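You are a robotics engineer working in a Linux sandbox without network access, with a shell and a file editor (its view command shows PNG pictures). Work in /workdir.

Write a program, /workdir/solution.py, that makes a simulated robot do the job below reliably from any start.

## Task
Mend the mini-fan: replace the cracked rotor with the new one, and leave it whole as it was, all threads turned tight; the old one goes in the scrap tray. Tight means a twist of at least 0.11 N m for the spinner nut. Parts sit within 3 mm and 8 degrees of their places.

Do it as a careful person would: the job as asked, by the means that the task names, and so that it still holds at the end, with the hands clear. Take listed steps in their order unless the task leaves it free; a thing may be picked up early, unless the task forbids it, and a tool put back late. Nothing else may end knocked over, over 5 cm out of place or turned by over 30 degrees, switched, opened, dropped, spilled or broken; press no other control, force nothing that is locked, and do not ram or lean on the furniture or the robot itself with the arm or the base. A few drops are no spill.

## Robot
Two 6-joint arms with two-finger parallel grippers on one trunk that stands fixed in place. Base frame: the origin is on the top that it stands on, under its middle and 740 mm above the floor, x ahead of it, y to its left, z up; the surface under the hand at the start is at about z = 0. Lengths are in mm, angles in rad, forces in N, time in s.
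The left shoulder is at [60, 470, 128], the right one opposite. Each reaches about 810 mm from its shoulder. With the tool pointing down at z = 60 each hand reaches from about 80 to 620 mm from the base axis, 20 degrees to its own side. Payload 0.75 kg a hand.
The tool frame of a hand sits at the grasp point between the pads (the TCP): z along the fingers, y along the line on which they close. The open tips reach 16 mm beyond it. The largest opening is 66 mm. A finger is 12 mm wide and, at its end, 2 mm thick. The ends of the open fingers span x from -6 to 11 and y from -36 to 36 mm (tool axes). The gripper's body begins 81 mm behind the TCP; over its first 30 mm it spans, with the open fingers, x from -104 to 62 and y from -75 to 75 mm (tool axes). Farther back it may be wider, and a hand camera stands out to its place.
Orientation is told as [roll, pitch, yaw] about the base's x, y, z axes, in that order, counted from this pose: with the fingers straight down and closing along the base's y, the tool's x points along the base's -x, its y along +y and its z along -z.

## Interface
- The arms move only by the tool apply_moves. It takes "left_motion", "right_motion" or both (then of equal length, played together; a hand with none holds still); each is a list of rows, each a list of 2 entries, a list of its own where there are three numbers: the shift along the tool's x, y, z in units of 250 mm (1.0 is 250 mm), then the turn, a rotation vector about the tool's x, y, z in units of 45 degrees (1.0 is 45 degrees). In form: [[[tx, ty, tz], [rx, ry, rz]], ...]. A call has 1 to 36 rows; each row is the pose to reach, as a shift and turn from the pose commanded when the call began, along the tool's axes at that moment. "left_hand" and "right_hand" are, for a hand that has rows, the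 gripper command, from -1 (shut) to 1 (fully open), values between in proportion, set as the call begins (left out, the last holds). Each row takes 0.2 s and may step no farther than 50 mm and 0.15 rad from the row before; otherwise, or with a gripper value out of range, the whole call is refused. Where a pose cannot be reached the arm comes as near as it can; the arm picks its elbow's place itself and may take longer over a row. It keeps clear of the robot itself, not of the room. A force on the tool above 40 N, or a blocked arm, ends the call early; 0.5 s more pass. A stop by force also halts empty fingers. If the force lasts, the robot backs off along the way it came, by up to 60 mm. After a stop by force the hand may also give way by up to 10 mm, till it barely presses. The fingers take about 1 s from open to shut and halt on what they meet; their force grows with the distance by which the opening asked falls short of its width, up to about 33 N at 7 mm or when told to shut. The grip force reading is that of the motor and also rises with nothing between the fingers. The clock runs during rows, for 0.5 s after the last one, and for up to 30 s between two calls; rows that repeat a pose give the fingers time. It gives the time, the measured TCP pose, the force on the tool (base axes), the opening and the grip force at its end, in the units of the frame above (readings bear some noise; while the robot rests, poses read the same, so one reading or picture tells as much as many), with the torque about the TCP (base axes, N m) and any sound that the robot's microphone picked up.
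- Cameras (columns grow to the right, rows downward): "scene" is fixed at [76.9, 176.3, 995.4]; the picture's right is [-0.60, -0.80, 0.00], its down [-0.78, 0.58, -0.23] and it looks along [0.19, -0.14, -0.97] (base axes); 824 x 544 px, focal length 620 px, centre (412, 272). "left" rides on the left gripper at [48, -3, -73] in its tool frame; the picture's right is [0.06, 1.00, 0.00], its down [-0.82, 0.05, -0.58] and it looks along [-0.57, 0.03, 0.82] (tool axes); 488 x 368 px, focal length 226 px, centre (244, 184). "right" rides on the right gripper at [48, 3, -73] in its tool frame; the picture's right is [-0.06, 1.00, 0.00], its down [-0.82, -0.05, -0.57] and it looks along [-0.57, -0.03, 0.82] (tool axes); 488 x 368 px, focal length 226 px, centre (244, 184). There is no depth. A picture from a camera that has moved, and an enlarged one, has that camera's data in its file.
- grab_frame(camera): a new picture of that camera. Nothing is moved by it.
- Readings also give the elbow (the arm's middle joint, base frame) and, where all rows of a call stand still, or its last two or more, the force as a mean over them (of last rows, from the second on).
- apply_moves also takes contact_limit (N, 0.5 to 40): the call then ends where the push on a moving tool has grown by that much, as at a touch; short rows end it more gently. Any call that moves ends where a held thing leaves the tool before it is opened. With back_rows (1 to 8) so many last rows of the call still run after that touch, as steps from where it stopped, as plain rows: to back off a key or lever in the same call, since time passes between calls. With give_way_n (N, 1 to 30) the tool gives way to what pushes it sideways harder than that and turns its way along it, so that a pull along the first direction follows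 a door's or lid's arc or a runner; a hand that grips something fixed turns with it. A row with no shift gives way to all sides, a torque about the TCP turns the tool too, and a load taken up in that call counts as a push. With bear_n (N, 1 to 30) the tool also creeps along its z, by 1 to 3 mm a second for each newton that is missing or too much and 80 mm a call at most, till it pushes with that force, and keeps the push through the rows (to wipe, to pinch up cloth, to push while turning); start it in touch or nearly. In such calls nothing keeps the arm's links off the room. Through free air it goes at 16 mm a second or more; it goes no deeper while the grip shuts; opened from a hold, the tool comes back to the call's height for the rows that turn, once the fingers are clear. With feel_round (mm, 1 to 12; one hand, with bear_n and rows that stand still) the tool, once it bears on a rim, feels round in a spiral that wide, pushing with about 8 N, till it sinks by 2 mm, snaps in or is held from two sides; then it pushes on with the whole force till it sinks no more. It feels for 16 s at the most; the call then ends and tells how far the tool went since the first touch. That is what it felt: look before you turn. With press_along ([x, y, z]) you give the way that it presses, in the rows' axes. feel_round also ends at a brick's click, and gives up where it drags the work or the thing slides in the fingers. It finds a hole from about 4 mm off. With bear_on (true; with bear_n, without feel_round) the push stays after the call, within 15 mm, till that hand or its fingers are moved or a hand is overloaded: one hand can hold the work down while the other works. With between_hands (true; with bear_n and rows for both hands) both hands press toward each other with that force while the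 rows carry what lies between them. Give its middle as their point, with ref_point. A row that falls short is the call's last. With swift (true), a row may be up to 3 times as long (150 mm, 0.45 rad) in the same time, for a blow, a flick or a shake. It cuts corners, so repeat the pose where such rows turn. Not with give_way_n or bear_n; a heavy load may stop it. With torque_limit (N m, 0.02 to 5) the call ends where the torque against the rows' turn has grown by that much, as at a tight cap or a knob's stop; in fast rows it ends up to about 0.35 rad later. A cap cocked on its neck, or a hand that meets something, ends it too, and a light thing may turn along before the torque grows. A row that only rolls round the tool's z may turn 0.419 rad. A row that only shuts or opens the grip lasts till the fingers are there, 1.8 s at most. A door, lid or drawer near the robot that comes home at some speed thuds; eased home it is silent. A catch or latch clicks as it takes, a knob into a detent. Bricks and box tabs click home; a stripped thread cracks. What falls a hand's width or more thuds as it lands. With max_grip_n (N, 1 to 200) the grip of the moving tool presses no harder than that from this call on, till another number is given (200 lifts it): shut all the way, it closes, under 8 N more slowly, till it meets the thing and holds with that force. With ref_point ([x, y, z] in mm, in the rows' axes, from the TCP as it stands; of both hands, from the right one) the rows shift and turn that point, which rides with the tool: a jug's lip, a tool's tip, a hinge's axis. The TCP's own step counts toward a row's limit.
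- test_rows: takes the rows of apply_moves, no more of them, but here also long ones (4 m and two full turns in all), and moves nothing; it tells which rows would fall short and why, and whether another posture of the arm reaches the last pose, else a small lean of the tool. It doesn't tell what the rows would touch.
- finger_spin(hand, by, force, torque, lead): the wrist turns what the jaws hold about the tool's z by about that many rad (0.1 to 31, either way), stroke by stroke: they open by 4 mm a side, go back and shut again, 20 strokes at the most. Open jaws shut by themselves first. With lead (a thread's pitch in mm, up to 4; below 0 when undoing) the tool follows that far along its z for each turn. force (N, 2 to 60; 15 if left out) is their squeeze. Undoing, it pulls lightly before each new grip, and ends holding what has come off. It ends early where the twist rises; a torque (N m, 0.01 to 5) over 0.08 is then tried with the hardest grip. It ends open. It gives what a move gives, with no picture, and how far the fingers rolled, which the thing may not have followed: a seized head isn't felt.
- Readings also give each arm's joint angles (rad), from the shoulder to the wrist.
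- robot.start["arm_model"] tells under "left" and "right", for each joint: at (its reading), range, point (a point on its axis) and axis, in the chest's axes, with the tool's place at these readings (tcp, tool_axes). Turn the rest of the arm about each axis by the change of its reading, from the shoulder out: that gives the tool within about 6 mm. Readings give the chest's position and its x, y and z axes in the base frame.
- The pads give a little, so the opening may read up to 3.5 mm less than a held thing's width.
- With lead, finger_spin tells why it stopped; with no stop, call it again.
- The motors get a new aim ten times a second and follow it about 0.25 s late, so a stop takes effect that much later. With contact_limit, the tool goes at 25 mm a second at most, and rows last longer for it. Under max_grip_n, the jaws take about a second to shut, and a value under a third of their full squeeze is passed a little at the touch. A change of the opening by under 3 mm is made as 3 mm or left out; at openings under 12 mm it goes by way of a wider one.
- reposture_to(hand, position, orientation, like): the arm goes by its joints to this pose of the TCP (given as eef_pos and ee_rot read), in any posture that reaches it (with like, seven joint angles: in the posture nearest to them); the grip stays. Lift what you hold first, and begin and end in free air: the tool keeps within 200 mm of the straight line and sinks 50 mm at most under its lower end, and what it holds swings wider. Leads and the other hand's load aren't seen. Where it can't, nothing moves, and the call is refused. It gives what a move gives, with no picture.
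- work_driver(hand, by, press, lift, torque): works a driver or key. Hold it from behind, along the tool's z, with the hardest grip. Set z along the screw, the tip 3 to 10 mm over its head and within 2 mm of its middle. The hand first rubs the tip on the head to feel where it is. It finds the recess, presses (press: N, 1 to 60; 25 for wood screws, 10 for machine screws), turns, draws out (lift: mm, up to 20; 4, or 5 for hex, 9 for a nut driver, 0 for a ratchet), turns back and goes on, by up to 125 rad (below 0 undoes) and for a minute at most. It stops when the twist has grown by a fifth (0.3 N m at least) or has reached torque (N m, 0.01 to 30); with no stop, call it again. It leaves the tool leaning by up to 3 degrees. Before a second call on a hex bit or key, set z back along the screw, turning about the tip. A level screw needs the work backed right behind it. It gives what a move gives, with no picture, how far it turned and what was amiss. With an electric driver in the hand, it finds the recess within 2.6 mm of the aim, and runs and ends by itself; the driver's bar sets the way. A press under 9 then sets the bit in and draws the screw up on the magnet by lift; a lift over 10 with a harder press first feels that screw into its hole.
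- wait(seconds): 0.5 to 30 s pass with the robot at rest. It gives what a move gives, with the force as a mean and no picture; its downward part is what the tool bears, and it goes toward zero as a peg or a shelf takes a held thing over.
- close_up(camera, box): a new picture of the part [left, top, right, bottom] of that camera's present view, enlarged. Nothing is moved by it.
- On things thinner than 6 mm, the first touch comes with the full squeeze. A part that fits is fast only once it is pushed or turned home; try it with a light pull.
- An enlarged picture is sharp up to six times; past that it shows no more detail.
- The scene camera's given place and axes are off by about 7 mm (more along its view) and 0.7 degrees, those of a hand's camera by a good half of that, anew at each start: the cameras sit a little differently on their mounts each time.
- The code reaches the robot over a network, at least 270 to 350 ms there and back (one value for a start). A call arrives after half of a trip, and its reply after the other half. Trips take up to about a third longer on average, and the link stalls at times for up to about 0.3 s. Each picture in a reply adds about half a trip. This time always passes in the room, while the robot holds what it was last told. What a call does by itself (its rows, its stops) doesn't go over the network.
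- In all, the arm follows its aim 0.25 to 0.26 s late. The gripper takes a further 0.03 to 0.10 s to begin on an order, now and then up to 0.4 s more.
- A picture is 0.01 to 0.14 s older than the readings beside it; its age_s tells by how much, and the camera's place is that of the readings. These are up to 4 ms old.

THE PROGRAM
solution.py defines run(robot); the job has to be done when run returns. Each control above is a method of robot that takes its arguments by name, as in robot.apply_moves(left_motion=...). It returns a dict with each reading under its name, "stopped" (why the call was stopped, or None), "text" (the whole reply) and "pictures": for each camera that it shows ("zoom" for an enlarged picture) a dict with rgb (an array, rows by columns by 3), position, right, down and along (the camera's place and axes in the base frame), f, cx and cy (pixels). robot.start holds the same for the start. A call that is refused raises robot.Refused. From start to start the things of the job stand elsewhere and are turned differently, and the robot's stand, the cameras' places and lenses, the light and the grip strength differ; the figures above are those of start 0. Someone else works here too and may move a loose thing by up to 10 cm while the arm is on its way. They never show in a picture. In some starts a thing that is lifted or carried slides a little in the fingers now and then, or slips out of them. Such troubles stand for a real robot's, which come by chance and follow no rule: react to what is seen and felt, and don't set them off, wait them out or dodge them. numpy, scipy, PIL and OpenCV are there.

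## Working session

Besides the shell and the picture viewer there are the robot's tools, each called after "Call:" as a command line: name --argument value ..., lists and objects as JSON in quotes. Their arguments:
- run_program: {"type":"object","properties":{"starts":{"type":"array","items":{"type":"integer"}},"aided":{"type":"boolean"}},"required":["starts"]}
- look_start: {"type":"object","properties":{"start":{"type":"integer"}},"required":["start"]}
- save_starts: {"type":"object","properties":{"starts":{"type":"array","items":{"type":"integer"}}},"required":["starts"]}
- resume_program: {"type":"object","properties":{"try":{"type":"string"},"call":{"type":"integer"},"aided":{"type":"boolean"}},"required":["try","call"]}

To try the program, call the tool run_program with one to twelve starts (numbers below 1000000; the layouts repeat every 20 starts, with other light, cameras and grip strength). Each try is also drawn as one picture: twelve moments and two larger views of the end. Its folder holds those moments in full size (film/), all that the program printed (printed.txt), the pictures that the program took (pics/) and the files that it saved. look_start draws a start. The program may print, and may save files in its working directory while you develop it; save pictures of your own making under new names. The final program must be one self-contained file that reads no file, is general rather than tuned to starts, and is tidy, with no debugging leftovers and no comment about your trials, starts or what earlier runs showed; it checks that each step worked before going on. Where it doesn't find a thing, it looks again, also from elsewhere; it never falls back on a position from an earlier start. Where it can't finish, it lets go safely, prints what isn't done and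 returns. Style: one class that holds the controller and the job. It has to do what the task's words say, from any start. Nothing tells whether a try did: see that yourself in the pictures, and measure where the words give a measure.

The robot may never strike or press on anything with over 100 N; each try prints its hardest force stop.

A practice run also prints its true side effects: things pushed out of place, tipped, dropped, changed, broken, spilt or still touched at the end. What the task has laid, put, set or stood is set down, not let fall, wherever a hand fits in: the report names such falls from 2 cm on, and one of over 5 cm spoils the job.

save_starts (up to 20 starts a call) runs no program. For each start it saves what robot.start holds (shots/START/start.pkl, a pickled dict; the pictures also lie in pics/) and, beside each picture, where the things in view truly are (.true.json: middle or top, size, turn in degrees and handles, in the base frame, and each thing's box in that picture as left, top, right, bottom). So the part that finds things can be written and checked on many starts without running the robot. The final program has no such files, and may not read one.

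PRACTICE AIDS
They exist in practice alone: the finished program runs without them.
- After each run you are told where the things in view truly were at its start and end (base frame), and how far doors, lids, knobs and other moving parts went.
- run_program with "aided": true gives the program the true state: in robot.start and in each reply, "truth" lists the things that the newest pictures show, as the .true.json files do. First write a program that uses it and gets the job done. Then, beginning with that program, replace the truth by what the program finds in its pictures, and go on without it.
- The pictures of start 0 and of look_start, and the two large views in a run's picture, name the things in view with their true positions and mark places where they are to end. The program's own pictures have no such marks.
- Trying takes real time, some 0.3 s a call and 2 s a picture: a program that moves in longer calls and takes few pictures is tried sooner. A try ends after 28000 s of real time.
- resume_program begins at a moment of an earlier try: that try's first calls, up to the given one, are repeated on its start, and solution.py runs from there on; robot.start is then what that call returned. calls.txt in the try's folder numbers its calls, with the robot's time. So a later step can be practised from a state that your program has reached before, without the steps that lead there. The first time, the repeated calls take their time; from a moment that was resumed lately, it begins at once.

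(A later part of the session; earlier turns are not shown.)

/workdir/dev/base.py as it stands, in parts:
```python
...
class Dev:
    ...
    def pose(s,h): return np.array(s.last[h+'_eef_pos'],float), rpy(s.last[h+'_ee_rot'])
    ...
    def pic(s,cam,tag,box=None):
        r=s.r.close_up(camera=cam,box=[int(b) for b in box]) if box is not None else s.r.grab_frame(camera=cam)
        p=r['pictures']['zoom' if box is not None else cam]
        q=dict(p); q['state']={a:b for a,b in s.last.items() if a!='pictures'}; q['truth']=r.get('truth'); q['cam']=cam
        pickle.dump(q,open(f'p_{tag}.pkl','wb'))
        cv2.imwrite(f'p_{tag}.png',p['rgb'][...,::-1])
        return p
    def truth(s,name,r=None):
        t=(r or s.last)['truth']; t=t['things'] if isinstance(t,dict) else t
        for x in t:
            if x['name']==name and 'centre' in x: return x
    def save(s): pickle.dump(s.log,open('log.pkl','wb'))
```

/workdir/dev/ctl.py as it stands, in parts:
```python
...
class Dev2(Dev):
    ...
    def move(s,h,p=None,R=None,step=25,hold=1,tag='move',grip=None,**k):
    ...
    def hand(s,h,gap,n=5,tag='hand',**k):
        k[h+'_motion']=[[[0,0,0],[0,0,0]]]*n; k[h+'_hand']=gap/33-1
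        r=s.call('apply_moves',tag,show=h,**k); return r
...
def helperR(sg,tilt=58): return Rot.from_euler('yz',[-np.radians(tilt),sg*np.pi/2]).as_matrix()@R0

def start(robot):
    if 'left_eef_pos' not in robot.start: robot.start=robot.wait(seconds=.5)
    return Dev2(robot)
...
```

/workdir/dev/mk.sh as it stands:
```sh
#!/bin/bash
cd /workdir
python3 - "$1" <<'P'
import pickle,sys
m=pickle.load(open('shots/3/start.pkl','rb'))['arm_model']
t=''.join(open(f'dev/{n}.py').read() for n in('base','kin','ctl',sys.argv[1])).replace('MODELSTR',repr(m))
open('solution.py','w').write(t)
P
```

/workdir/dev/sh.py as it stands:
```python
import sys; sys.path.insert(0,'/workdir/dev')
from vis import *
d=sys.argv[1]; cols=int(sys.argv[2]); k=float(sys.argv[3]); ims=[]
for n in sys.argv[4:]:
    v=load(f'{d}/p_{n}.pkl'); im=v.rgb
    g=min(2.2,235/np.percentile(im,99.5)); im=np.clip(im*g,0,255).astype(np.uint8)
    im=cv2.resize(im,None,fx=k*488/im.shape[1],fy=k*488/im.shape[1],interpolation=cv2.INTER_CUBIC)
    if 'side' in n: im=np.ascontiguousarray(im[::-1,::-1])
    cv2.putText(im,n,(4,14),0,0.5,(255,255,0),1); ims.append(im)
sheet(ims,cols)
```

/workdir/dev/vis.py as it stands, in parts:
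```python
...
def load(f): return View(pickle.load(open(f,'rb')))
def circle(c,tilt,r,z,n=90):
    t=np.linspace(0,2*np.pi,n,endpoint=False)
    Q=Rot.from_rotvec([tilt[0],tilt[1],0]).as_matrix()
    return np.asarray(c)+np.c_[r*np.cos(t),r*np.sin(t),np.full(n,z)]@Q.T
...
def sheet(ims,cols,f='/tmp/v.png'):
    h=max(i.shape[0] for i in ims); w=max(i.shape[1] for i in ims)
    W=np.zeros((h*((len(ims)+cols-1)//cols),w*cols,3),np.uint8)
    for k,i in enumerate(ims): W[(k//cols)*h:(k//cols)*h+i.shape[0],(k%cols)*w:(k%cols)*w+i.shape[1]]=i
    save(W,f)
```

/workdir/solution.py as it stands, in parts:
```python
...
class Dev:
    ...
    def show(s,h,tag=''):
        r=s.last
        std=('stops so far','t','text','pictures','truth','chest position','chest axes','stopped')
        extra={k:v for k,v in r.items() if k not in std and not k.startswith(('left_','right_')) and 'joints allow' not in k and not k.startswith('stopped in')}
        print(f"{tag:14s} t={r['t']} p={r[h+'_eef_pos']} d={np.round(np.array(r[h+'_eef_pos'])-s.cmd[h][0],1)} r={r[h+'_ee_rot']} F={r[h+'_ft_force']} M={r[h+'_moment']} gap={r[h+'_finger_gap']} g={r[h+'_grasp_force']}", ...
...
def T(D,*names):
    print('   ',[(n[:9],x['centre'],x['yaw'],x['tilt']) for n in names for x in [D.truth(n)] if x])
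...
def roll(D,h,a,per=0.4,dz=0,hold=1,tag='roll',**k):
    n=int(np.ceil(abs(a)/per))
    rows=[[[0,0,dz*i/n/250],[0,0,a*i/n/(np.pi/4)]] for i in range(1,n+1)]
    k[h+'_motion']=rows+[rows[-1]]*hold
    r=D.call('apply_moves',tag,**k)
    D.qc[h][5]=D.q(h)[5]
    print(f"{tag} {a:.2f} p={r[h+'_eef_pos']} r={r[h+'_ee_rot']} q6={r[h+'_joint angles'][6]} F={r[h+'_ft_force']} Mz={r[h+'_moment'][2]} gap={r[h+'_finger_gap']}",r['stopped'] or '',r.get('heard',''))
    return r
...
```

View /tmp/v.png

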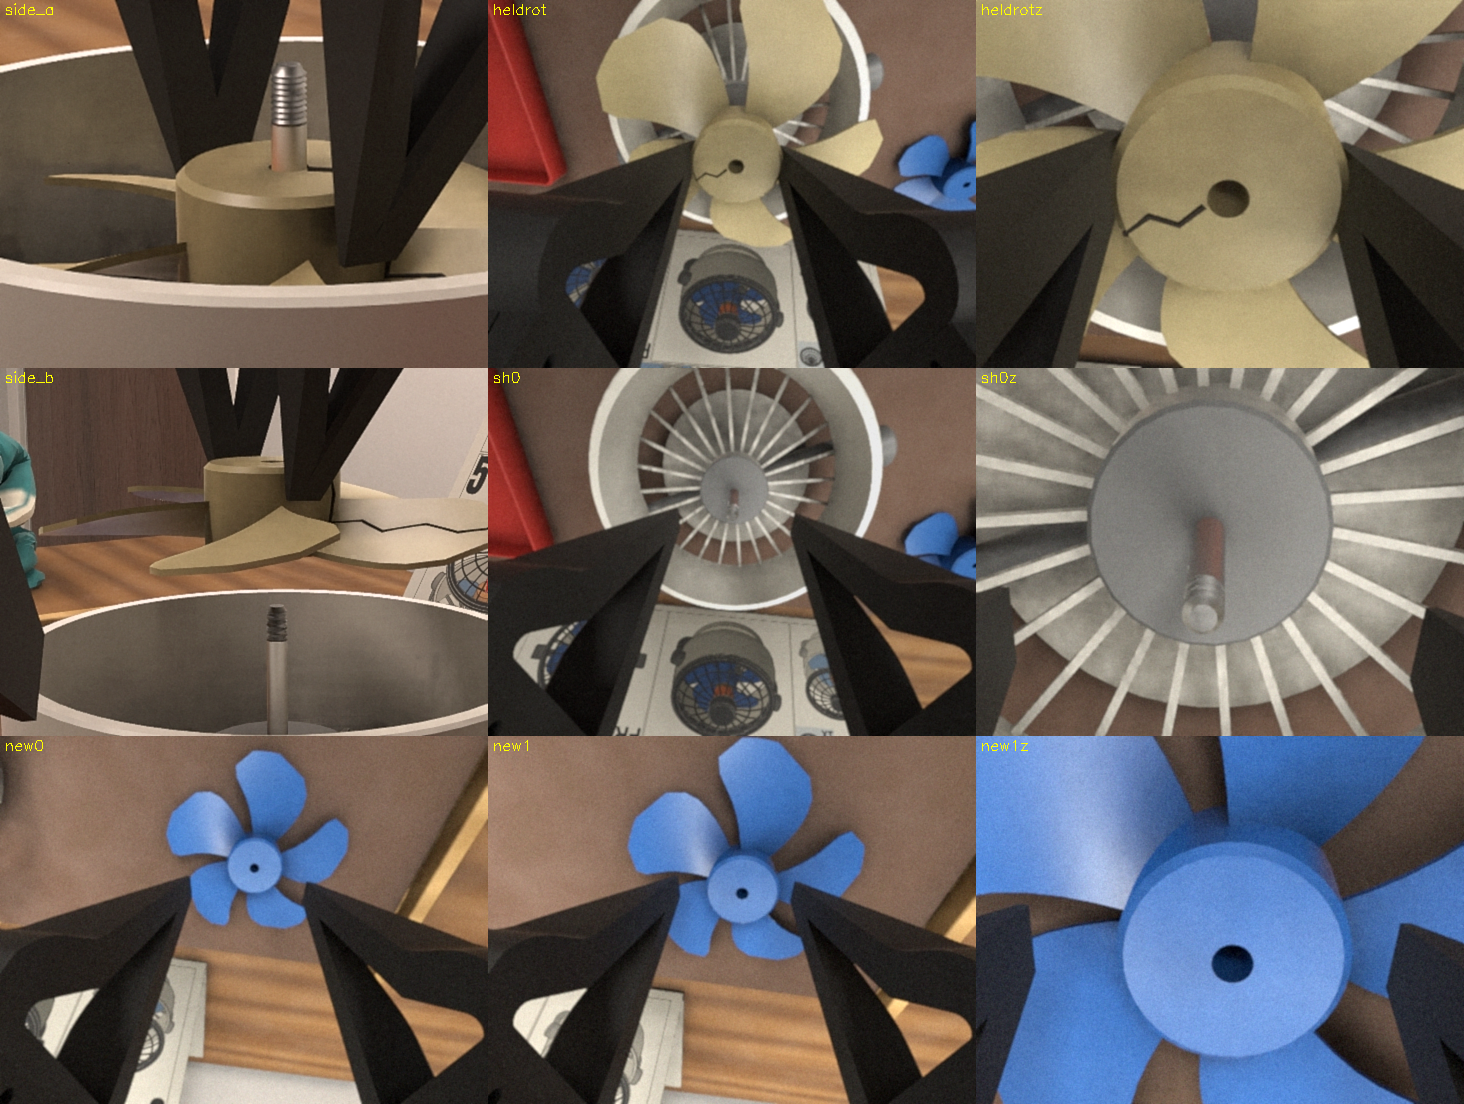

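```bash
cd /workdir
cat > dev/fit.py <<'E'
import numpy as np, cv2
from scipy.spatial.transform import Rotation as Rot

def unit(v): return v/np.linalg.norm(v,axis=-1,keepdims=True)
def turn(w): return Rot.from_rotvec(w).as_matrix()

class View:
    def __init__(s,p,shift=np.zeros(3)):
        s.rgb=p['rgb']; s.pos=np.array(p['position'],float)+shift
        s.R=Rot.from_matrix(np.array([p['right'],p['down'],p['along']])).as_matrix()
        s.f=p['f']; s.c=np.array([p['cx'],p['cy']])-0.5; s.p=p; s.cache={}
        s.free=np.ones(s.rgb.shape[:2],np.uint8)
    def project(s,P):
        q=(np.asarray(P,float)-s.pos)@s.R.T
        return s.c+s.f*q[...,:2]/np.maximum(q[...,2:],1.0)
    def ray(s,uv):
        uv=np.asarray(uv,float)
        return unit(np.concatenate([(uv-s.c)/s.f,np.ones(uv.shape[:-1]+(1,))],-1)@s.R)
    def on_z(s,uv,z):
        d=s.ray(uv); return s.pos+d*((z-s.pos[2])/d[...,2:])
    def channel(s,name):
        if name not in s.cache:
            im=cv2.GaussianBlur(s.rgb.astype(np.float32),(0,0),0.9); r,g,b=im[...,0],im[...,1],im[...,2]; t=r+g+b+45
            s.cache[name]={'light':lambda:np.log(t),'warm':lambda:3*(r-b)/t,'red':lambda:5*(r-g)/t,'blue':lambda:3*(b-r)/t,'yellow':lambda:5*(g-b)/t}[name]()
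        return s.cache[name]
    def sample(s,img,uv):
        uv=uv.astype(np.float32); return cv2.remap(img,uv[...,0],uv[...,1],cv2.INTER_LINEAR,borderMode=cv2.BORDER_CONSTANT,borderValue=0)

def outline(model,pos,R,eye):
    """model rows: radius,height,side,channel,kind ; returns points, outward normals(3d tangent), row index"""
    P=[];T=[];I=[]
    for i,(r,z,side,ch,kind) in enumerate(model):
        a=np.linspace(0,2*np.pi,int(np.clip(r*5,24,160)),endpoint=False)
        n=np.c_[np.cos(a),np.sin(a),0*a]; p=n*r+[0,0,z]
        facing=np.sum(n*unit((eye-pos)@R-p),1)
        k={'all':facing<2,'near':facing>0.08,'far':facing<0.0}[side]
        P.append(p[k]); T.append(n[k]); I.append(np.full(k.sum(),i))
    return np.vstack(P),np.vstack(T),np.concatenate(I)

def edges(v,model,pos,R,reach):
    P,N,I=outline(model,pos,R,v.pos)
    W=pos+P@R.T; uv=v.project(W)
    t=unit(v.project(W+np.cross([0,0,1],N)@R.T*0.1)-uv); n=np.c_[t[:,1],-t[:,0]]
    n*=np.sign(np.sum(n*(v.project(W+N@R.T*0.1)-uv),1))[:,None]
    scale=v.f/np.maximum((W-v.pos)@v.R[2],1)
    m=int(np.clip(reach*np.median(scale),3,70))+2
    s=np.arange(-m,m+1.)
    grid=uv[:,None]+s[None,:,None]*n[:,None]
    ok=v.sample(v.free,grid)>0
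    E=np.zeros(grid.shape[:2],np.float32)
    for i,(r,z,side,ch,kind) in enumerate(model):
        k=I==i
        if not k.any(): continue
        img=v.channel(ch); prof=sum(v.sample(img,grid[k]+j*t[k,None]) for j in(-1.5,0,1.5))/3
        if kind=='wire':
            w=max(1,int(round(0.9*np.median(scale[k])+0.5)))
            e=np.minimum(prof-np.roll(prof,w,1),prof-np.roll(prof,-w,1))*0.3+(2*prof-np.roll(prof,w,1)-np.roll(prof,-w,1))*0.1; e[:,:w]=0; e[:,-w:]=0
        else:
            g=(np.roll(prof,1,1)-np.roll(prof,-1,1))/2
            e={'in':g,'out':-g,'any':np.abs(g)}[kind]
        E[k]=e
    good=ok&np.roll(ok,2,1)&np.roll(ok,-2,1); good[:,:1]=False; good[:,-1:]=False
    E=np.where(good,np.maximum(E,0),0)
    J=np.zeros((len(W),6))
    for j in range(3):
        e=np.eye(3)[j]
        J[:,j]=np.sum(n*(v.project(W+e*0.05)-uv),1)/0.05
        J[:,3+j]=np.sum(n*(v.project(W+np.cross(e,W-pos)*1e-3)-uv),1)/1e-3
    keep=good[:,m]|(good.mean(1)>0.5)
    return dict(E=E[keep],J=J[keep],uv=uv[keep],n=n[keep],I=I[keep],m=m,scale=scale[keep],W=W[keep])

def peaks(E,m,floor=0.012):
    a,b,c=E[:,:-2],E[:,1:-1],E[:,2:]
    pk=(b>a)&(b>=c)&(b>floor)&(a>0)&(c>0)
    off=np.arange(1,E.shape[1]-1)-m+0.5*(a-c)/np.minimum(a-2*b+c,-1e-9)
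    st=np.where(pk,b,0); o=np.argsort(-st,1)[:,:4]
    st=np.take_along_axis(st,o,1); off=np.take_along_axis(off,o,1)
    w=st/(st+0.03)*np.sqrt(st/(st[:,:1]+1e-9))
    return np.where(st>0,off,1e3),w

def fit(views,model,pos,R,sp=5.0,st=0.05,rng=None):
    rng=np.random.default_rng(0)
    pos0,R0=np.array(pos,float),R; pos=pos0.copy()
    size=max(m[0] for m in model)
    reach=2*sp+st*size
    for it in range(7):
        D=[edges(v,model,pos,R,reach) for v in views]
        B=np.zeros((6,5)); B[:3,:3]=np.eye(3)*sp; B[3:,3:]=R[:,:2]*st
        pk=[peaks(d['E'],d['m']) for d in D]
        off=np.vstack([p[0] for p in pk]); w=np.vstack([p[1] for p in pk]); J=np.vstack([d['J'] for d in D])@B
        if (w[:,0]>0).sum()<12: return None
        x0=np.r_[(pos-pos0)/sp,np.cross(R0[:,2],R[:,2])@R[:,:2]/st]
        x=np.zeros(5); tol=2.0 if it<2 else 1.2
        if it<2:
            pr=(w/w.sum()).ravel(); pick=rng.choice(w.size,(1500,5),p=pr); A=J[pick//4]; y=off.ravel()[pick]
            X=np.linalg.solve(A.transpose(0,2,1)@A+np.eye(5),((A.transpose(0,2,1)@y[...,None])[...,0]-x0)[...,None])[...,0]
            X[0]=0
            pred=(X@J.T).astype(np.float32)
            sc=(w[None].astype(np.float32)*np.maximum(0,1-((pred[...,None]-off[None].astype(np.float32))/(tol*1.3))**2)).max(2).sum(1)
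            sc=sc*(1-0.01*((X+x0)**2).sum(1))
            x=X[np.argmax(sc)]
        for _ in range(6):
            res=off-(J@x)[:,None]; ww=w*np.maximum(0,1-(res/(tol*1.5))**2)**2
            k=np.argmax(ww,1); i=np.arange(len(k)); wk=ww[i,k]; y=np.where(wk>0,off[i,k],0)
            H=J.T@(J*wk[:,None])+np.eye(5)*2
            x=np.linalg.solve(H,J.T@(wk*y)-2*x0)
        d=B@x; pos=pos+d[:3]; R=turn(d[3:])@R
        reach=max(reach*0.35,0.8)
    res=res[i,k]; inl=(wk>0)&(np.abs(res)<1.0)
    I=np.concatenate([d['I'] for d in D]); sc=np.concatenate([d['scale'] for d in D])
    return dict(pos=pos,R=R,q=inl.mean(),n=inl.sum(),rms=np.sqrt(np.mean(res[inl]**2)) if inl.any() else 9,I=I,inl=inl,res=res,scale=sc,D=D,y=y,sd=np.sqrt(np.diag(B@np.linalg.inv(H)@B.T)))

def draw(v,F,model,k=1.5):
    g=min(2.2,235/np.percentile(v.rgb,99.5))
    im=cv2.resize(np.clip(v.rgb*g,0,255).astype(np.uint8),None,fx=k,fy=k,interpolation=cv2.INTER_CUBIC)
    if F is None: return im
    d=edges(v,model,F['pos'],F['R'],1); off,w=peaks(d['E'],d['m']); ok=((np.abs(off)<1)&(w>0)).any(1)
    for (u,x),o in zip((d['uv']+0.5)*k,ok): cv2.circle(im,(int(u),int(x)),1,(0,255,0) if o else (255,0,255),-1)
    return im
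E
cat > dev/a4.py <<'E'
import sys; sys.path.insert(0,'/workdir/dev')
from fit import *; from vis import sheet; import pickle,time
np.set_printoptions(precision=2,suppress=True,linewidth=200)
def L(f): return View(pickle.load(open('runs/'+f+'.pkl','rb')))
RIM=[(76,96,'all','light','in'),(72.5,96,'all','light','out')]
ims=[]
for f,c in (('010_start3/p_nut0',[354,42,0]),('010_start3/p_nut1',[354,42,0]),('015_start3/p_sh0',[351,44,0]),('014_start3/p_rot0',[351,44,0])):
    v=L(f); v.free=(cv2.erode((cv2.GaussianBlur(v.rgb,(0,0),1).max(2)>45).astype(np.uint8),np.ones((5,5))))
    M=[(r,z-96,*o) for r,z,*o in RIM]
    t=time.time(); F=fit([v],M,np.array(c)+[0,0,96],np.eye(3),6,0.06)
    print(f,F['pos'],np.degrees(F['R'][:,2]),F['q'],F['rms'],[np.median((F['res']/F['scale'])[(F['I']==i)&(np.abs(F['res'])<3)]) for i in range(len(M))],time.time()-t)
    ims.append(draw(v,F,M))
sheet(ims,2)
E
python3 dev/a4.py
```

```text
010_start3/p_nut0 [362.51  41.73  90.14] [-3.85  1.55 57.14] 0.4588235294117647 0.39038129150806644 [np.float64(0.8154821424882052), np.float64(-0.13022169286961677)] 0.07714533805847168
010_start3/p_nut1 [359.3   39.92  89.6 ] [-6.67 -2.15 56.87] 0.463519313304721 0.2763658064147849 [np.float64(0.08124652772333466), np.float64(-0.2552426374223789)] 0.0550532341003418
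015_start3/p_sh0 [355.18  41.74  91.99] [-4.47 -1.99 57.09] 0.47783251231527096 0.16695356183840268 [np.float64(0.0014853785812184751), np.float64(-1.359080566549987)] 0.04703235626220703
014_start3/p_rot0 [355.17  43.7   91.01] [-5.04 -0.81 57.07] 0.47668393782383417 0.26859539502009955 [np.float64(0.05073760595905864), np.float64(-1.0958587457257467)] 0.0469660758972168
```

View /tmp/v.png

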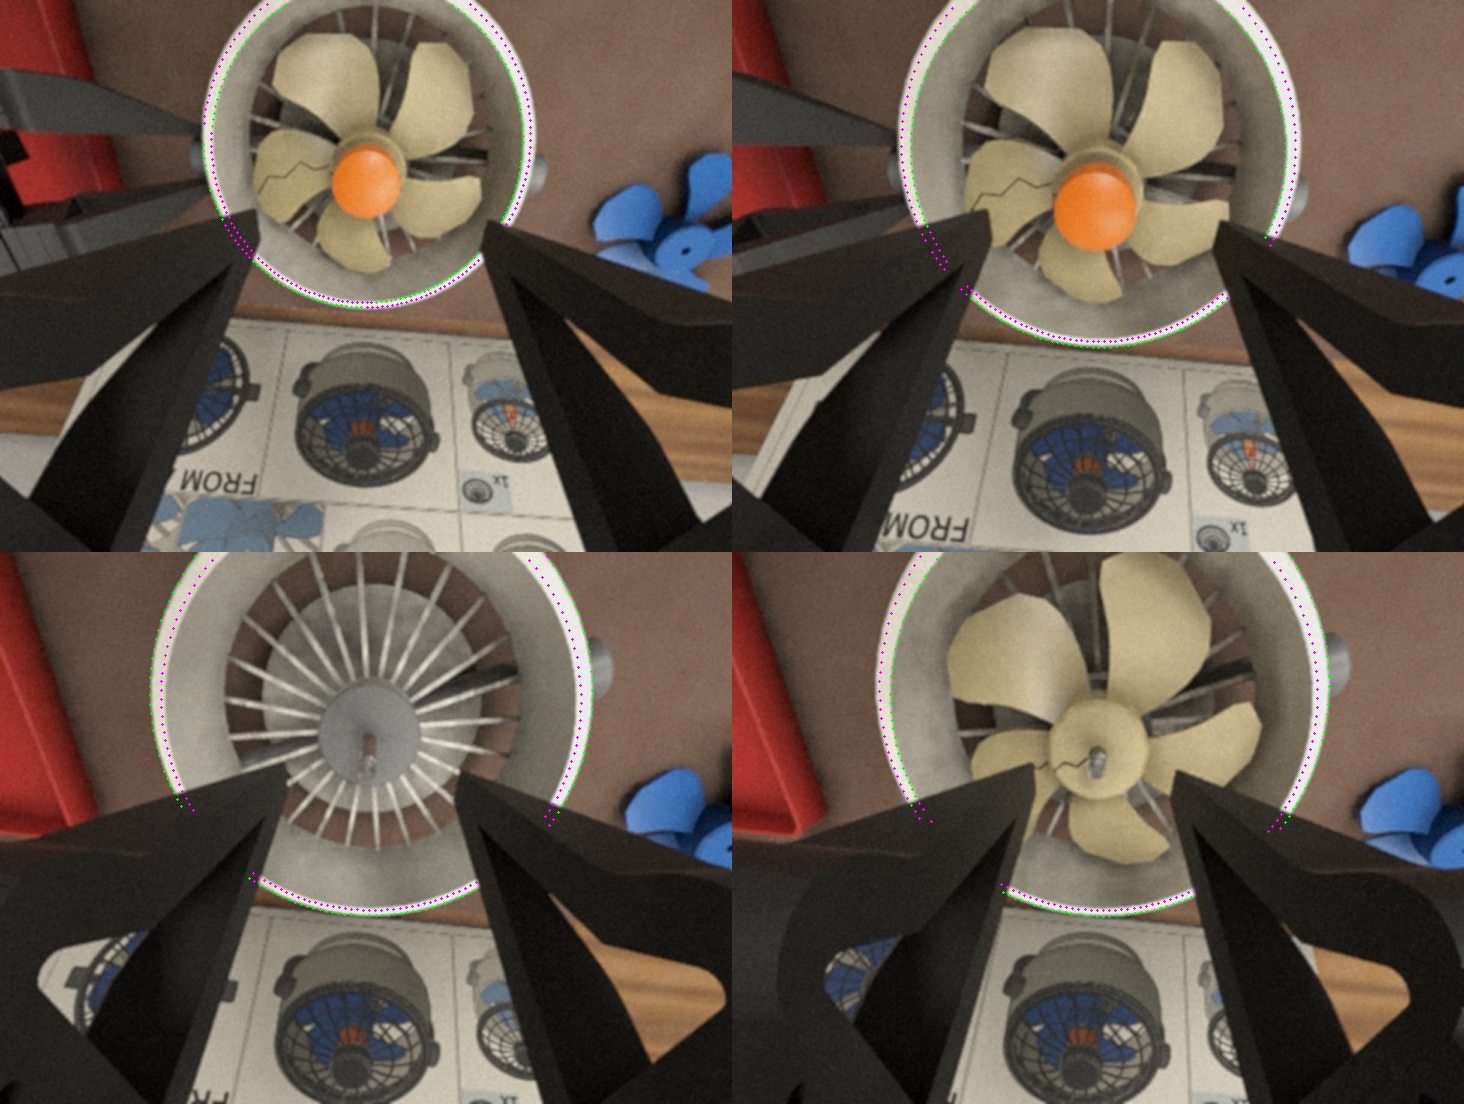

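```bash
cd /workdir; cat > dev/a5.py <<'E'
import sys; sys.path.insert(0,'/workdir/dev')
from fit import *; from vis import sheet; import pickle
from scipy.optimize import minimize
np.set_printoptions(precision=3,suppress=True,linewidth=200)
R0=np.diag([-1.,1,-1])
for h in('left','right'):
    A=[];Q=[]
    for s in range(20):
        d=pickle.load(open(f'shots/{s}/start.pkl','rb')); v=View(d['pictures'][h]); R=Rot.from_euler('xyz',d[h+'_ee_rot']).as_matrix()@R0
        A.append(R.T@(v.pos-d[h+'_eef_pos'])); Q.append(v.R@R)
    print(h,np.mean(A,0),np.std(A,0)); print(np.mean(Q,0),np.std(Q,0).max())
def L(f):
    p=pickle.load(open('runs/'+f+'.pkl','rb')); v=View(p); st=p['state']; h=p['cam']
    v.Rt=Rot.from_euler('xyz',st[h+'_ee_rot']).as_matrix()@R0; v.tcp=v.pos-v.Rt@[47.6,-3.3 if h=='left' else 3.3,-73]; v.gap=st[h+'_finger_gap']; return v
V=[L(f) for f in('010_start3/p_nut0','003_start3/p_c','015_start3/p_sh0','014_start3/p_heldcol')]
def poly(v,x,sg,part):
    g=v.gap/2; a,b,c,e,f_,z2=x[3:9]
    if part==0: P=[(6,0,16),(-6,0,16),(6,e,16),(-6,e,16),(-a,0,-40),(b,0,-40),(b,c,-40),(-a,c,-40)]
    else: P=[(f_,5,z2),(f_,50,z2),(-30,5,-60),(-30,50,-60),(f_,5,-60),(f_,50,-60)]
    P=np.array(P,float); P[:,1]=sg*(P[:,1]+g)
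    return cv2.convexHull(v.project(v.tcp+(P-x[:3])@v.Rt.T).astype(np.float32))
x=np.array([0,0,0,14,14,22,1.5,14,-38.])
ims=[]
for v in V:
    im=draw(v,None,None)
    for sg in(-1,1):
        for part in(0,1): cv2.polylines(im,[np.int32((poly(v,x,sg,part)+.5)*1.5)],True,(0,255,0))
    ims.append(im)
sheet(ims,2)
E
python3 dev/a5.py
```

```text
left [ 47.636  -2.837 -73.38 ] [0.637 0.558 0.165]
[[ 0.06   0.998  0.   ]
 [-0.817  0.049 -0.575]
 [-0.574  0.034  0.818]] 0.0011461093690919818
right [ 47.858   2.717 -73.316] [0.69  0.623 0.274]
[[-0.06   0.998  0.   ]
 [-0.817 -0.049 -0.575]
 [-0.574 -0.035  0.818]] 0.0011799338856382194
```

View /tmp/v.png

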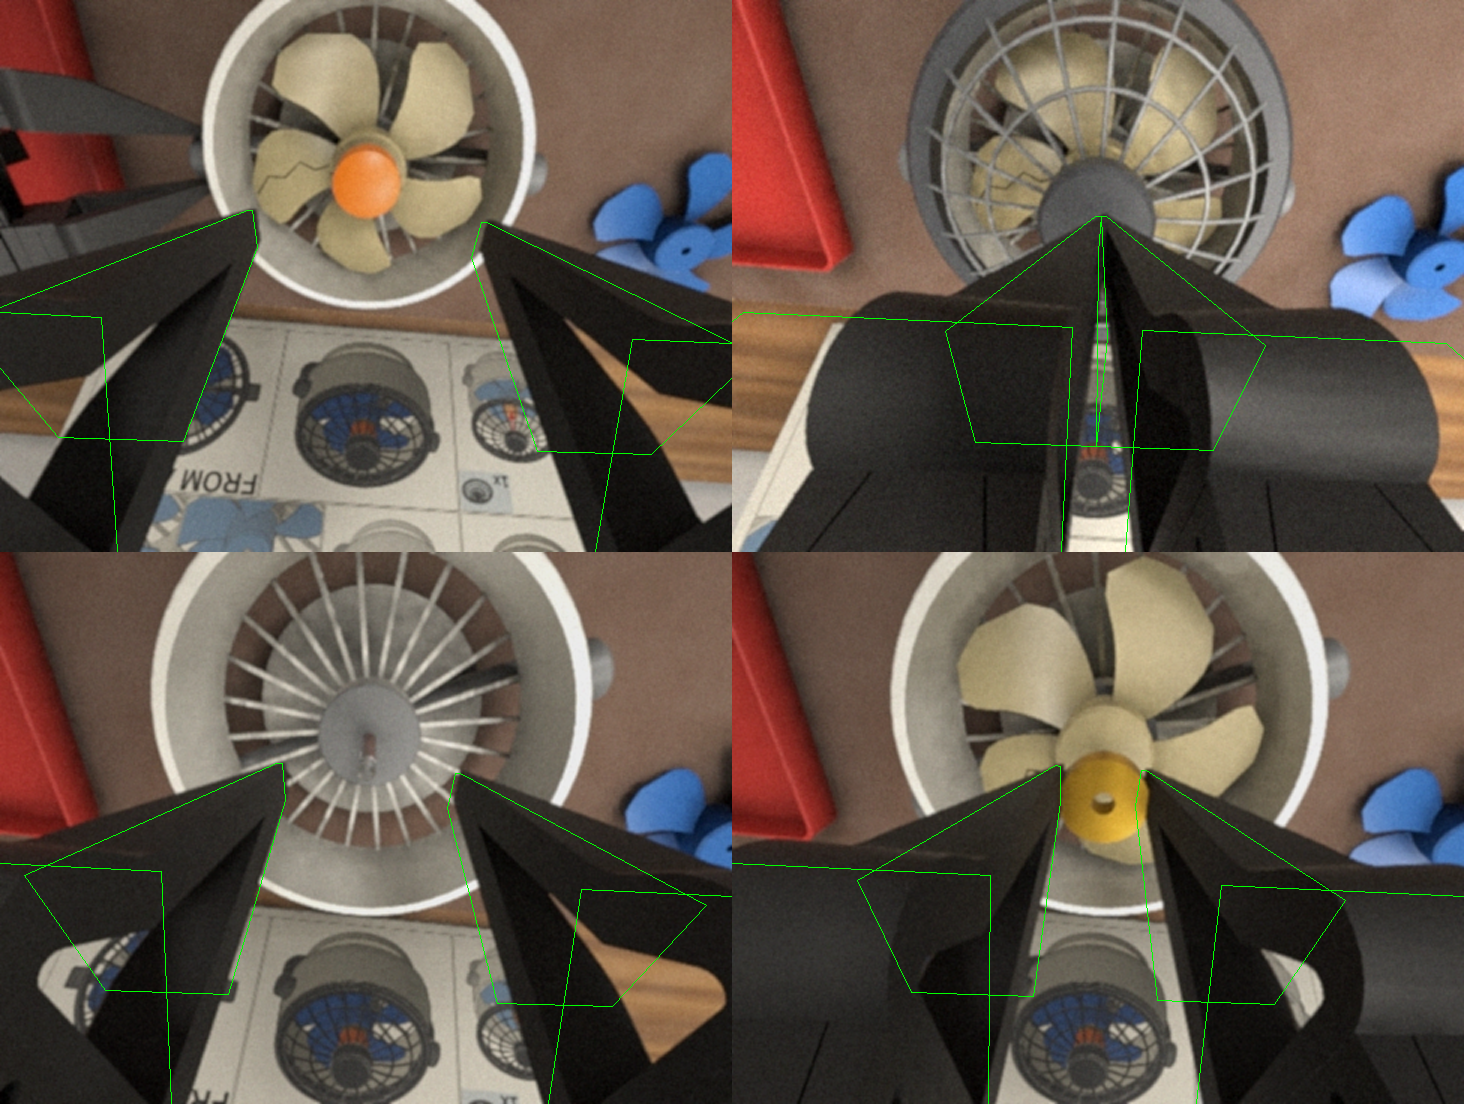

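```bash
cd /workdir; cat >> dev/ctl.py <<'E'
def zoom(D,h,tag,P,half):
    p,R=D.pose(h); sg=1 if h=='left' else -1
    cam=p+R@[47.7,-2.8*sg,-73.35]; C=np.array([[.06*sg,.998,0],[-.817,.049*sg,-.575],[-.574,.034*sg,.818]])@R.T
    q=C@(np.asarray(P,float)-cam); u=244+225.6*q[0]/q[2]; v=184+225.6*q[1]/q[2]; a=min(184,225.6*half/q[2]); b=a*488/368
    u=np.clip(u,b,488-b); v=np.clip(v,a,368-a)
    return D.pic(h,tag,[u-b,v-a,u+b,v+a])
E
cat > dev/e13.py <<'E'
def run(robot):
    D=start(robot); D.show=lambda *a:None
    fan=np.array(D.truth('mini-fan')['centre'])*[1,1,0]
    t=robot.start['truth']; new=np.array(D.truth('new rotor')['centre'])*[1,1,0]; tray=fan+[0,-265,0]
    w,hp=('left','right') if fan[1]>0 else ('right','left')
    for h,sg in(('left',1),('right',-1)):
        D.move(h,[150,280*sg,220],R0,step=40)
        D.pic(h,h+'_f66',[122,100,366,284]); D.hand(h,36,n=2); D.pic(h,h+'_f36',[164,110,324,231]); D.hand(h,66,n=2)
    D.pic('scene','scene')
    D.move('left',new+[0,0,200],R0,step=40); D.move('left',new+[0,0,130],R0); D.pic('left','new0'); D.move('left',new+[0,0,65],R0); D.pic('left','new1'); zoom(D,'left','new1z',new+[0,0,32],32)
    D.move('left',new+[0,0,200],R0);D.move('left',[200,280,220],R0,step=40)
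    D.move('right',tray+[0,0,170],R0,step=40); D.pic('right','tray0'); D.move('right',[200,-280,220],R0,step=40)
    D.move(w,fan+[0,0,190],R0,step=40); D.pic(w,'g0'); D.move(w,fan+[0,0,163],R0); D.pic(w,'g1'); zoom(D,w,'g1z',fan+[0,0,131],35)
    sg=1 if hp=='right' else -1; R=helperR(sg,60); piv=fan+[0,-82*sg,69]
    D.move(hp,piv+[0,-110*sg,130],R,step=40); D.move(hp,piv-R[:,2]*55,R); D.pic(hp,'side_h0'); zoom(D,hp,'side_h1',piv,35)
    D.save()
E
dev/mk.sh e13
```

```text
(no output)
```

Call:
run_program --starts '[0,1,2,4,5,6,7,9,11,16,18,19]' --aided true

```text
start 0: the program ran to its end; ended at 41 s after 31 calls; force stops 0; side effects: none; picture: runs/016_start0/film.png
truly, at the start (base frame, mm): new rotor middle [308.0, 278.0, 20.0], turned 173.0 degrees; brass collar middle [355.0, 90.0, 92.0], turned -90.0 degrees; spinner nut middle [355.0, 90.0, 104.0], turned -90.0 degrees; fan guard middle [355.0, 90.0, 110.0], turned -90.0 degrees; cracked rotor middle [358.0, 90.0, 76.0], turned -90.0 degrees; scrap tray top [355.0, -175.0, 12.0], turned -90.0 degrees; mini-fan middle [355.0, 90.0, 57.0], turned -90.0 degrees; scrap tray middle [355.0, -175.0, 22.0], turned -90.0 degrees; brown project board middle [355.0, 80.0, 11.0], turned -90.0 degrees; leaflet middle [615.0, 80.0, 133.0], turned -90.0 degrees
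truly, at the end (base frame, mm): new rotor middle [308.0, 278.0, 20.0], turned 173.0 degrees; spinner nut middle [355.0, 90.0, 104.0], turned -90.0 degrees; fan guard middle [355.0, 90.0, 110.0], turned -90.0 degrees; cracked rotor middle [358.0, 90.0, 76.0], turned -90.0 degrees; scrap tray top [355.0, -175.0, 12.0], turned -90.0 degrees; mini-fan middle [355.0, 90.0, 57.0], turned -90.0 degrees; brown project board middle [355.0, 80.0, 11.0], turned -90.0 degrees; scrap tray middle [355.0, -175.0, 22.0], turned -90.0 degrees; leaflet middle [615.0, 80.0, 133.0], turned -90.0 degrees

start 1: the program ran to its end; ended at 44 s after 31 calls; force stops 0; side effects: none; picture: runs/016_start1/film.png
truly, at the start (base frame, mm): new rotor middle [382.0, 305.0, 20.0], turned 161.0 degrees; brass collar middle [355.0, 40.0, 92.0], turned -90.0 degrees; spinner nut middle [355.0, 40.0, 104.0], turned -90.0 degrees; fan guard middle [355.0, 40.0, 110.0], turned -90.0 degrees; cracked rotor middle [358.0, 40.0, 76.0], turned -90.0 degrees; scrap tray top [355.0, -225.0, 12.0], turned -90.0 degrees; mini-fan middle [355.0, 40.0, 57.0], turned -90.0 degrees; brown project board middle [355.0, 30.0, 11.0], turned -90.0 degrees; scrap tray middle [355.0, -225.0, 22.0], turned -90.0 degrees; leaflet middle [615.0, 30.0, 133.0], turned -90.0 degrees
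truly, at the end (base frame, mm): new rotor middle [314.0, 287.0, 20.0], turned 160.0 degrees; spinner nut middle [355.0, 40.0, 104.0], turned -90.0 degrees; fan guard middle [355.0, 40.0, 110.0], turned -90.0 degrees; cracked rotor middle [358.0, 40.0, 76.0], turned -90.0 degrees; scrap tray top [355.0, -225.0, 12.0], turned -90.0 degrees; mini-fan middle [355.0, 40.0, 57.0], turned -90.0 degrees; brown project board middle [355.0, 30.0, 11.0], turned -90.0 degrees; scrap tray middle [355.0, -225.0, 22.0], turned -90.0 degrees; leaflet middle [615.0, 30.0, 133.0], turned -90.0 degrees

start 2: the program ran to its end; ended at 43 s after 31 calls; force stops 0; side effects: none; picture: runs/016_start2/film.png
truly, at the start (base frame, mm): new rotor middle [309.0, 248.0, 20.0], turned 34.0 degrees; brass collar middle [355.0, 40.0, 92.0], turned -90.0 degrees; spinner nut middle [355.0, 40.0, 104.0], turned -90.0 degrees; fan guard middle [355.0, 40.0, 110.0], turned -90.0 degrees; cracked rotor middle [358.0, 40.0, 76.0], turned -90.0 degrees; scrap tray top [355.0, -225.0, 12.0], turned -90.0 degrees; mini-fan middle [355.0, 40.0, 57.0], turned -90.0 degrees; scrap tray middle [355.0, -225.0, 22.0], turned -90.0 degrees; brown project board middle [355.0, 30.0, 11.0], turned -90.0 degrees; leaflet middle [619.0, 17.0, 133.0], turned -90.0 degrees
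truly, at the end (base frame, mm): new rotor middle [309.0, 248.0, 20.0], turned 34.0 degrees; spinner nut middle [355.0, 40.0, 104.0], turned -90.0 degrees; fan guard middle [355.0, 40.0, 110.0], turned -90.0 degrees; cracked rotor middle [358.0, 40.0, 76.0], turned -90.0 degrees; mini-fan middle [355.0, 40.0, 57.0], turned -90.0 degrees; scrap tray middle [355.0, -225.0, 22.0], turned -90.0 degrees; brown project board middle [355.0, 30.0, 11.0], turned -90.0 degrees; leaflet middle [619.0, 17.0, 133.0], turned -90.0 degrees

start 4: the program ran to its end; ended at 45 s after 31 calls; force stops 0; side effects: none; picture: runs/016_start4/film.png
truly, at the start (base frame, mm): new rotor middle [400.0, 211.0, 20.0], turned -84.0 degrees; brass collar middle [355.0, -10.0, 92.0], turned -90.0 degrees; spinner nut middle [355.0, -10.0, 104.0], turned -90.0 degrees; fan guard middle [355.0, -10.0, 110.0], turned -90.0 degrees; cracked rotor middle [358.0, -10.0, 76.0], turned -90.0 degrees; scrap tray top [355.0, -275.0, 12.0], turned -90.0 degrees; mini-fan middle [355.0, -10.0, 57.0], turned -90.0 degrees; scrap tray middle [355.0, -275.0, 22.0], turned -90.0 degrees; brown project board middle [355.0, -20.0, 11.0], turned -90.0 degrees; leaflet middle [615.0, -20.0, 133.0], turned -90.0 degrees
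truly, at the end (base frame, mm): new rotor middle [400.0, 211.0, 20.0], turned -84.0 degrees; spinner nut middle [355.0, -10.0, 104.0], turned -90.0 degrees; fan guard middle [355.0, -10.0, 110.0], turned -90.0 degrees; cracked rotor middle [358.0, -10.0, 76.0], turned -90.0 degrees; scrap tray top [355.0, -275.0, 12.0], turned -90.0 degrees; mini-fan middle [355.0, -10.0, 57.0], turned -90.0 degrees; brown project board middle [355.0, -20.0, 11.0], turned -90.0 degrees; leaflet middle [615.0, -20.0, 133.0], turned -90.0 degrees; scrap tray middle [355.0, -275.0, 22.0], turned -90.0 degrees

start 5: the program ran to its end; ended at 40 s after 31 calls; force stops 0; side effects: none; picture: runs/016_start5/film.png
truly, at the start (base frame, mm): new rotor middle [274.0, 268.0, 20.0], turned 120.0 degrees; spinner nut middle [305.0, 40.0, 104.0], turned -90.0 degrees; fan guard middle [305.0, 40.0, 110.0], turned -90.0 degrees; cracked rotor middle [308.0, 40.0, 76.0], turned -90.0 degrees; scrap tray top [305.0, -225.0, 12.0], turned -90.0 degrees; mini-fan middle [305.0, 40.0, 57.0], turned -90.0 degrees; brown project board middle [305.0, 30.0, 11.0], turned -90.0 degrees; scrap tray middle [305.0, -225.0, 22.0], turned -90.0 degrees; leaflet middle [568.0, 16.0, 133.0], turned -90.0 degrees
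truly, at the end (base frame, mm): new rotor middle [274.0, 268.0, 20.0], turned 120.0 degrees; spinner nut middle [305.0, 40.0, 104.0], turned -90.0 degrees; fan guard middle [305.0, 40.0, 110.0], turned -90.0 degrees; cracked rotor middle [308.0, 40.0, 76.0], turned -90.0 degrees; scrap tray top [305.0, -225.0, 12.0], turned -90.0 degrees; mini-fan middle [305.0, 40.0, 57.0], turned -90.0 degrees; brown project board middle [305.0, 30.0, 11.0], turned -90.0 degrees; scrap tray middle [305.0, -225.0, 22.0], turned -90.0 degrees; leaflet middle [568.0, 16.0, 133.0], turned -90.0 degrees

start 6: the program ran to its end; ended at 43 s after 31 calls; force stops 0; side effects: none; picture: runs/016_start6/film.png
truly, at the start (base frame, mm): new rotor middle [335.0, 219.0, 20.0], turned -135.0 degrees; brass collar middle [305.0, -10.0, 92.0], turned -90.0 degrees; spinner nut middle [305.0, -10.0, 104.0], turned -90.0 degrees; fan guard middle [305.0, -10.0, 110.0], turned -90.0 degrees; cracked rotor middle [308.0, -10.0, 76.0], turned -90.0 degrees; scrap tray top [305.0, -275.0, 12.0], turned -90.0 degrees; mini-fan middle [305.0, -10.0, 57.0], turned -90.0 degrees; scrap tray middle [305.0, -275.0, 22.0], turned -90.0 degrees; brown project board middle [305.0, -20.0, 11.0], turned -90.0 degrees; leaflet middle [564.0, -11.0, 133.0], turned -90.0 degrees
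truly, at the end (base frame, mm): new rotor middle [335.0, 219.0, 20.0], turned -135.0 degrees; spinner nut middle [305.0, -10.0, 104.0], turned -90.0 degrees; fan guard middle [305.0, -10.0, 110.0], turned -90.0 degrees; cracked rotor middle [308.0, -10.0, 76.0], turned -90.0 degrees; mini-fan middle [305.0, -10.0, 57.0], turned -90.0 degrees; brown project board middle [305.0, -20.0, 11.0], turned -90.0 degrees; leaflet middle [564.0, -11.0, 133.0], turned -90.0 degrees; scrap tray middle [305.0, -275.0, 22.0], turned -90.0 degrees

start 7: the program ran to its end; ended at 43 s after 31 calls; force stops 0; side effects: none; picture: runs/016_start7/film.png
truly, at the start (base frame, mm): new rotor middle [320.0, 323.0, 20.0], turned 103.0 degrees; brass collar middle [355.0, 140.0, 92.0], turned -90.0 degrees; spinner nut middle [355.0, 140.0, 104.0], turned -90.0 degrees; fan guard middle [355.0, 140.0, 110.0], turned -90.0 degrees; cracked rotor middle [358.0, 140.0, 76.0], turned -90.0 degrees; scrap tray top [355.0, -125.0, 12.0], turned -90.0 degrees; mini-fan middle [355.0, 140.0, 57.0], turned -90.0 degrees; brown project board middle [355.0, 130.0, 11.0], turned -90.0 degrees; leaflet middle [615.0, 130.0, 133.0], turned -90.0 degrees; scrap tray middle [355.0, -125.0, 22.0], turned -90.0 degrees; teal t-shirt middle [358.0, 723.0, 44.0], its own corners (two of the hem, then the upper outer ends) [[350.0, 817.0, 4.0], [377.0, 713.0, 2.0], [229.0, 804.0, 12.0], [417.0, 792.0, 1.0]], the middle of its top edge [326.0, 613.0, 4.0], 12% lying open
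truly, at the end (base frame, mm): new rotor middle [320.0, 323.0, 20.0], turned 103.0 degrees; brass collar middle [355.0, 140.0, 92.0], turned -90.0 degrees; spinner nut middle [355.0, 140.0, 104.0], turned -90.0 degrees; fan guard middle [355.0, 140.0, 110.0], turned -90.0 degrees; cracked rotor middle [358.0, 140.0, 76.0], turned -90.0 degrees; mini-fan middle [355.0, 140.0, 57.0], turned -90.0 degrees; brown project board middle [355.0, 130.0, 11.0], turned -90.0 degrees; scrap tray middle [355.0, -125.0, 22.0], turned -90.0 degrees; leaflet middle [615.0, 130.0, 133.0], turned -90.0 degrees

start 9: the program ran to its end; ended at 42 s after 31 calls; force stops 0; side effects: none; picture: runs/016_start9/film.png
truly, at the start (base frame, mm): new rotor middle [334.0, 249.0, 20.0], turned -46.0 degrees; brass collar middle [305.0, -10.0, 92.0], turned -90.0 degrees; spinner nut middle [305.0, -10.0, 104.0], turned -90.0 degrees; fan guard middle [305.0, -10.0, 110.0], turned -90.0 degrees; cracked rotor middle [308.0, -10.0, 76.0], turned -90.0 degrees; scrap tray top [305.0, -275.0, 12.0], turned -90.0 degrees; mini-fan middle [305.0, -10.0, 57.0], turned -90.0 degrees; scrap tray middle [305.0, -275.0, 22.0], turned -90.0 degrees; brown project board middle [305.0, -20.0, 11.0], turned -90.0 degrees; leaflet middle [567.0, -37.0, 133.0], turned -89.0 degrees
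truly, at the end (base frame, mm): new rotor middle [334.0, 249.0, 20.0], turned -46.0 degrees; brass collar middle [305.0, -10.0, 92.0], turned -90.0 degrees; spinner nut middle [305.0, -10.0, 104.0], turned -90.0 degrees; fan guard middle [305.0, -10.0, 110.0], turned -90.0 degrees; cracked rotor middle [308.0, -10.0, 76.0], turned -90.0 degrees; scrap tray top [305.0, -275.0, 12.0], turned -90.0 degrees; mini-fan middle [305.0, -10.0, 57.0], turned -90.0 degrees; brown project board middle [305.0, -20.0, 11.0], turned -90.0 degrees; leaflet middle [567.0, -37.0, 133.0], turned -89.0 degrees; scrap tray middle [305.0, -275.0, 22.0], turned -90.0 degrees

start 11: the program ran to its end; ended at 44 s after 31 calls; force stops 0; side effects: none; picture: runs/016_start11/film.png
truly, at the start (base frame, mm): new rotor middle [331.0, 186.0, 20.0], turned 23.0 degrees; brass collar middle [355.0, -10.0, 92.0], turned -90.0 degrees; spinner nut middle [355.0, -10.0, 104.0], turned -90.0 degrees; fan guard middle [355.0, -10.0, 110.0], turned -90.0 degrees; cracked rotor middle [358.0, -10.0, 76.0], turned -90.0 degrees; scrap tray top [355.0, -275.0, 12.0], turned -90.0 degrees; mini-fan middle [355.0, -10.0, 57.0], turned -90.0 degrees; brown project board middle [355.0, -20.0, 11.0], turned -90.0 degrees; scrap tray middle [355.0, -275.0, 22.0], turned -90.0 degrees; leaflet middle [622.0, 3.0, 133.0], turned -90.0 degrees
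truly, at the end (base frame, mm): new rotor middle [331.0, 186.0, 20.0], turned 23.0 degrees; spinner nut middle [355.0, -10.0, 104.0], turned -90.0 degrees; fan guard middle [355.0, -10.0, 110.0], turned -90.0 degrees; cracked rotor middle [358.0, -10.0, 76.0], turned -90.0 degrees; mini-fan middle [355.0, -10.0, 57.0], turned -90.0 degrees; brown project board middle [355.0, -20.0, 11.0], turned -90.0 degrees; leaflet middle [622.0, 3.0, 133.0], turned -90.0 degrees; scrap tray middle [355.0, -275.0, 22.0], turned -90.0 degrees

start 16: the program ran to its end; ended at 42 s after 31 calls; force stops 0; side effects: none; picture: runs/016_start16/film.png
truly, at the start (base frame, mm): new rotor middle [363.0, 233.0, 20.0], turned 60.0 degrees; brass collar middle [355.0, -60.0, 92.0], turned -90.0 degrees; spinner nut middle [355.0, -60.0, 104.0], turned -90.0 degrees; fan guard middle [355.0, -60.0, 110.0], turned -90.0 degrees; cracked rotor middle [358.0, -60.0, 76.0], turned -90.0 degrees; scrap tray top [355.0, -325.0, 12.0], turned -90.0 degrees; mini-fan middle [355.0, -60.0, 57.0], turned -90.0 degrees; brown project board middle [355.0, -70.0, 11.0], turned -90.0 degrees; scrap tray middle [355.0, -325.0, 22.0], turned -90.0 degrees; leaflet middle [622.0, -76.0, 133.0], turned -90.0 degrees
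truly, at the end (base frame, mm): new rotor middle [363.0, 233.0, 20.0], turned 60.0 degrees; spinner nut middle [355.0, -60.0, 104.0], turned -90.0 degrees; fan guard middle [355.0, -60.0, 110.0], turned -90.0 degrees; cracked rotor middle [358.0, -60.0, 76.0], turned -90.0 degrees; scrap tray top [355.0, -325.0, 12.0], turned -90.0 degrees; mini-fan middle [355.0, -60.0, 57.0], turned -90.0 degrees; brown project board middle [355.0, -70.0, 11.0], turned -90.0 degrees; leaflet middle [622.0, -76.0, 133.0], turned -90.0 degrees; scrap tray middle [355.0, -325.0, 22.0], turned -90.0 degrees

start 18: the program ran to its end; ended at 44 s after 31 calls; force stops 0; side effects: none; picture: runs/016_start18/film.png
truly, at the start (base frame, mm): new rotor middle [511.0, 439.0, 18.0], turned -16.0 degrees; brass collar middle [355.0, 140.0, 92.0], turned -90.0 degrees; spinner nut middle [355.0, 140.0, 104.0], turned -90.0 degrees; fan guard middle [355.0, 140.0, 110.0], turned -90.0 degrees; cracked rotor middle [358.0, 140.0, 76.0], turned -90.0 degrees; scrap tray top [355.0, -125.0, 12.0], turned -90.0 degrees; scrap tray middle [355.0, -125.0, 22.0], turned -90.0 degrees; mini-fan middle [355.0, 140.0, 57.0], turned -90.0 degrees; brown project board middle [355.0, 130.0, 11.0], turned -90.0 degrees; leaflet middle [615.0, 130.0, 133.0], turned -90.0 degrees
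truly, at the end (base frame, mm): new rotor middle [511.0, 439.0, 18.0], turned -16.0 degrees; spinner nut middle [355.0, 140.0, 104.0], turned -90.0 degrees; fan guard middle [355.0, 140.0, 110.0], turned -90.0 degrees; cracked rotor middle [358.0, 140.0, 76.0], turned -90.0 degrees; scrap tray top [355.0, -125.0, 12.0], turned -90.0 degrees; mini-fan middle [355.0, 140.0, 57.0], turned -90.0 degrees; brown project board middle [355.0, 130.0, 11.0], turned -90.0 degrees; scrap tray middle [355.0, -125.0, 22.0], turned -90.0 degrees; leaflet middle [615.0, 130.0, 133.0], turned -90.0 degrees

start 19: the program ran to its end; ended at 41 s after 31 calls; force stops 0; side effects: none; picture: runs/016_start19/film.png
truly, at the start (base frame, mm): new rotor middle [340.0, 266.0, 20.0], turned 83.0 degrees; brass collar middle [355.0, 40.0, 92.0], turned -90.0 degrees; spinner nut middle [355.0, 40.0, 104.0], turned -90.0 degrees; fan guard middle [355.0, 40.0, 110.0], turned -90.0 degrees; cracked rotor middle [358.0, 40.0, 76.0], turned -90.0 degrees; scrap tray top [355.0, -225.0, 12.0], turned -90.0 degrees; mini-fan middle [355.0, 40.0, 57.0], turned -90.0 degrees; brown project board middle [355.0, 30.0, 11.0], turned -90.0 degrees; scrap tray middle [355.0, -225.0, 22.0], turned -90.0 degrees; leaflet middle [617.0, 46.0, 133.0], turned -89.0 degrees
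truly, at the end (base frame, mm): new rotor middle [340.0, 266.0, 20.0], turned 83.0 degrees; spinner nut middle [355.0, 40.0, 104.0], turned -90.0 degrees; fan guard middle [355.0, 40.0, 110.0], turned -90.0 degrees; cracked rotor middle [358.0, 40.0, 76.0], turned -90.0 degrees; scrap tray top [355.0, -225.0, 12.0], turned -90.0 degrees; mini-fan middle [355.0, 40.0, 57.0], turned -90.0 degrees; brown project board middle [355.0, 30.0, 11.0], turned -90.0 degrees; scrap tray middle [355.0, -225.0, 22.0], turned -90.0 degrees; leaflet middle [617.0, 46.0, 133.0], turned -89.0 degrees
```

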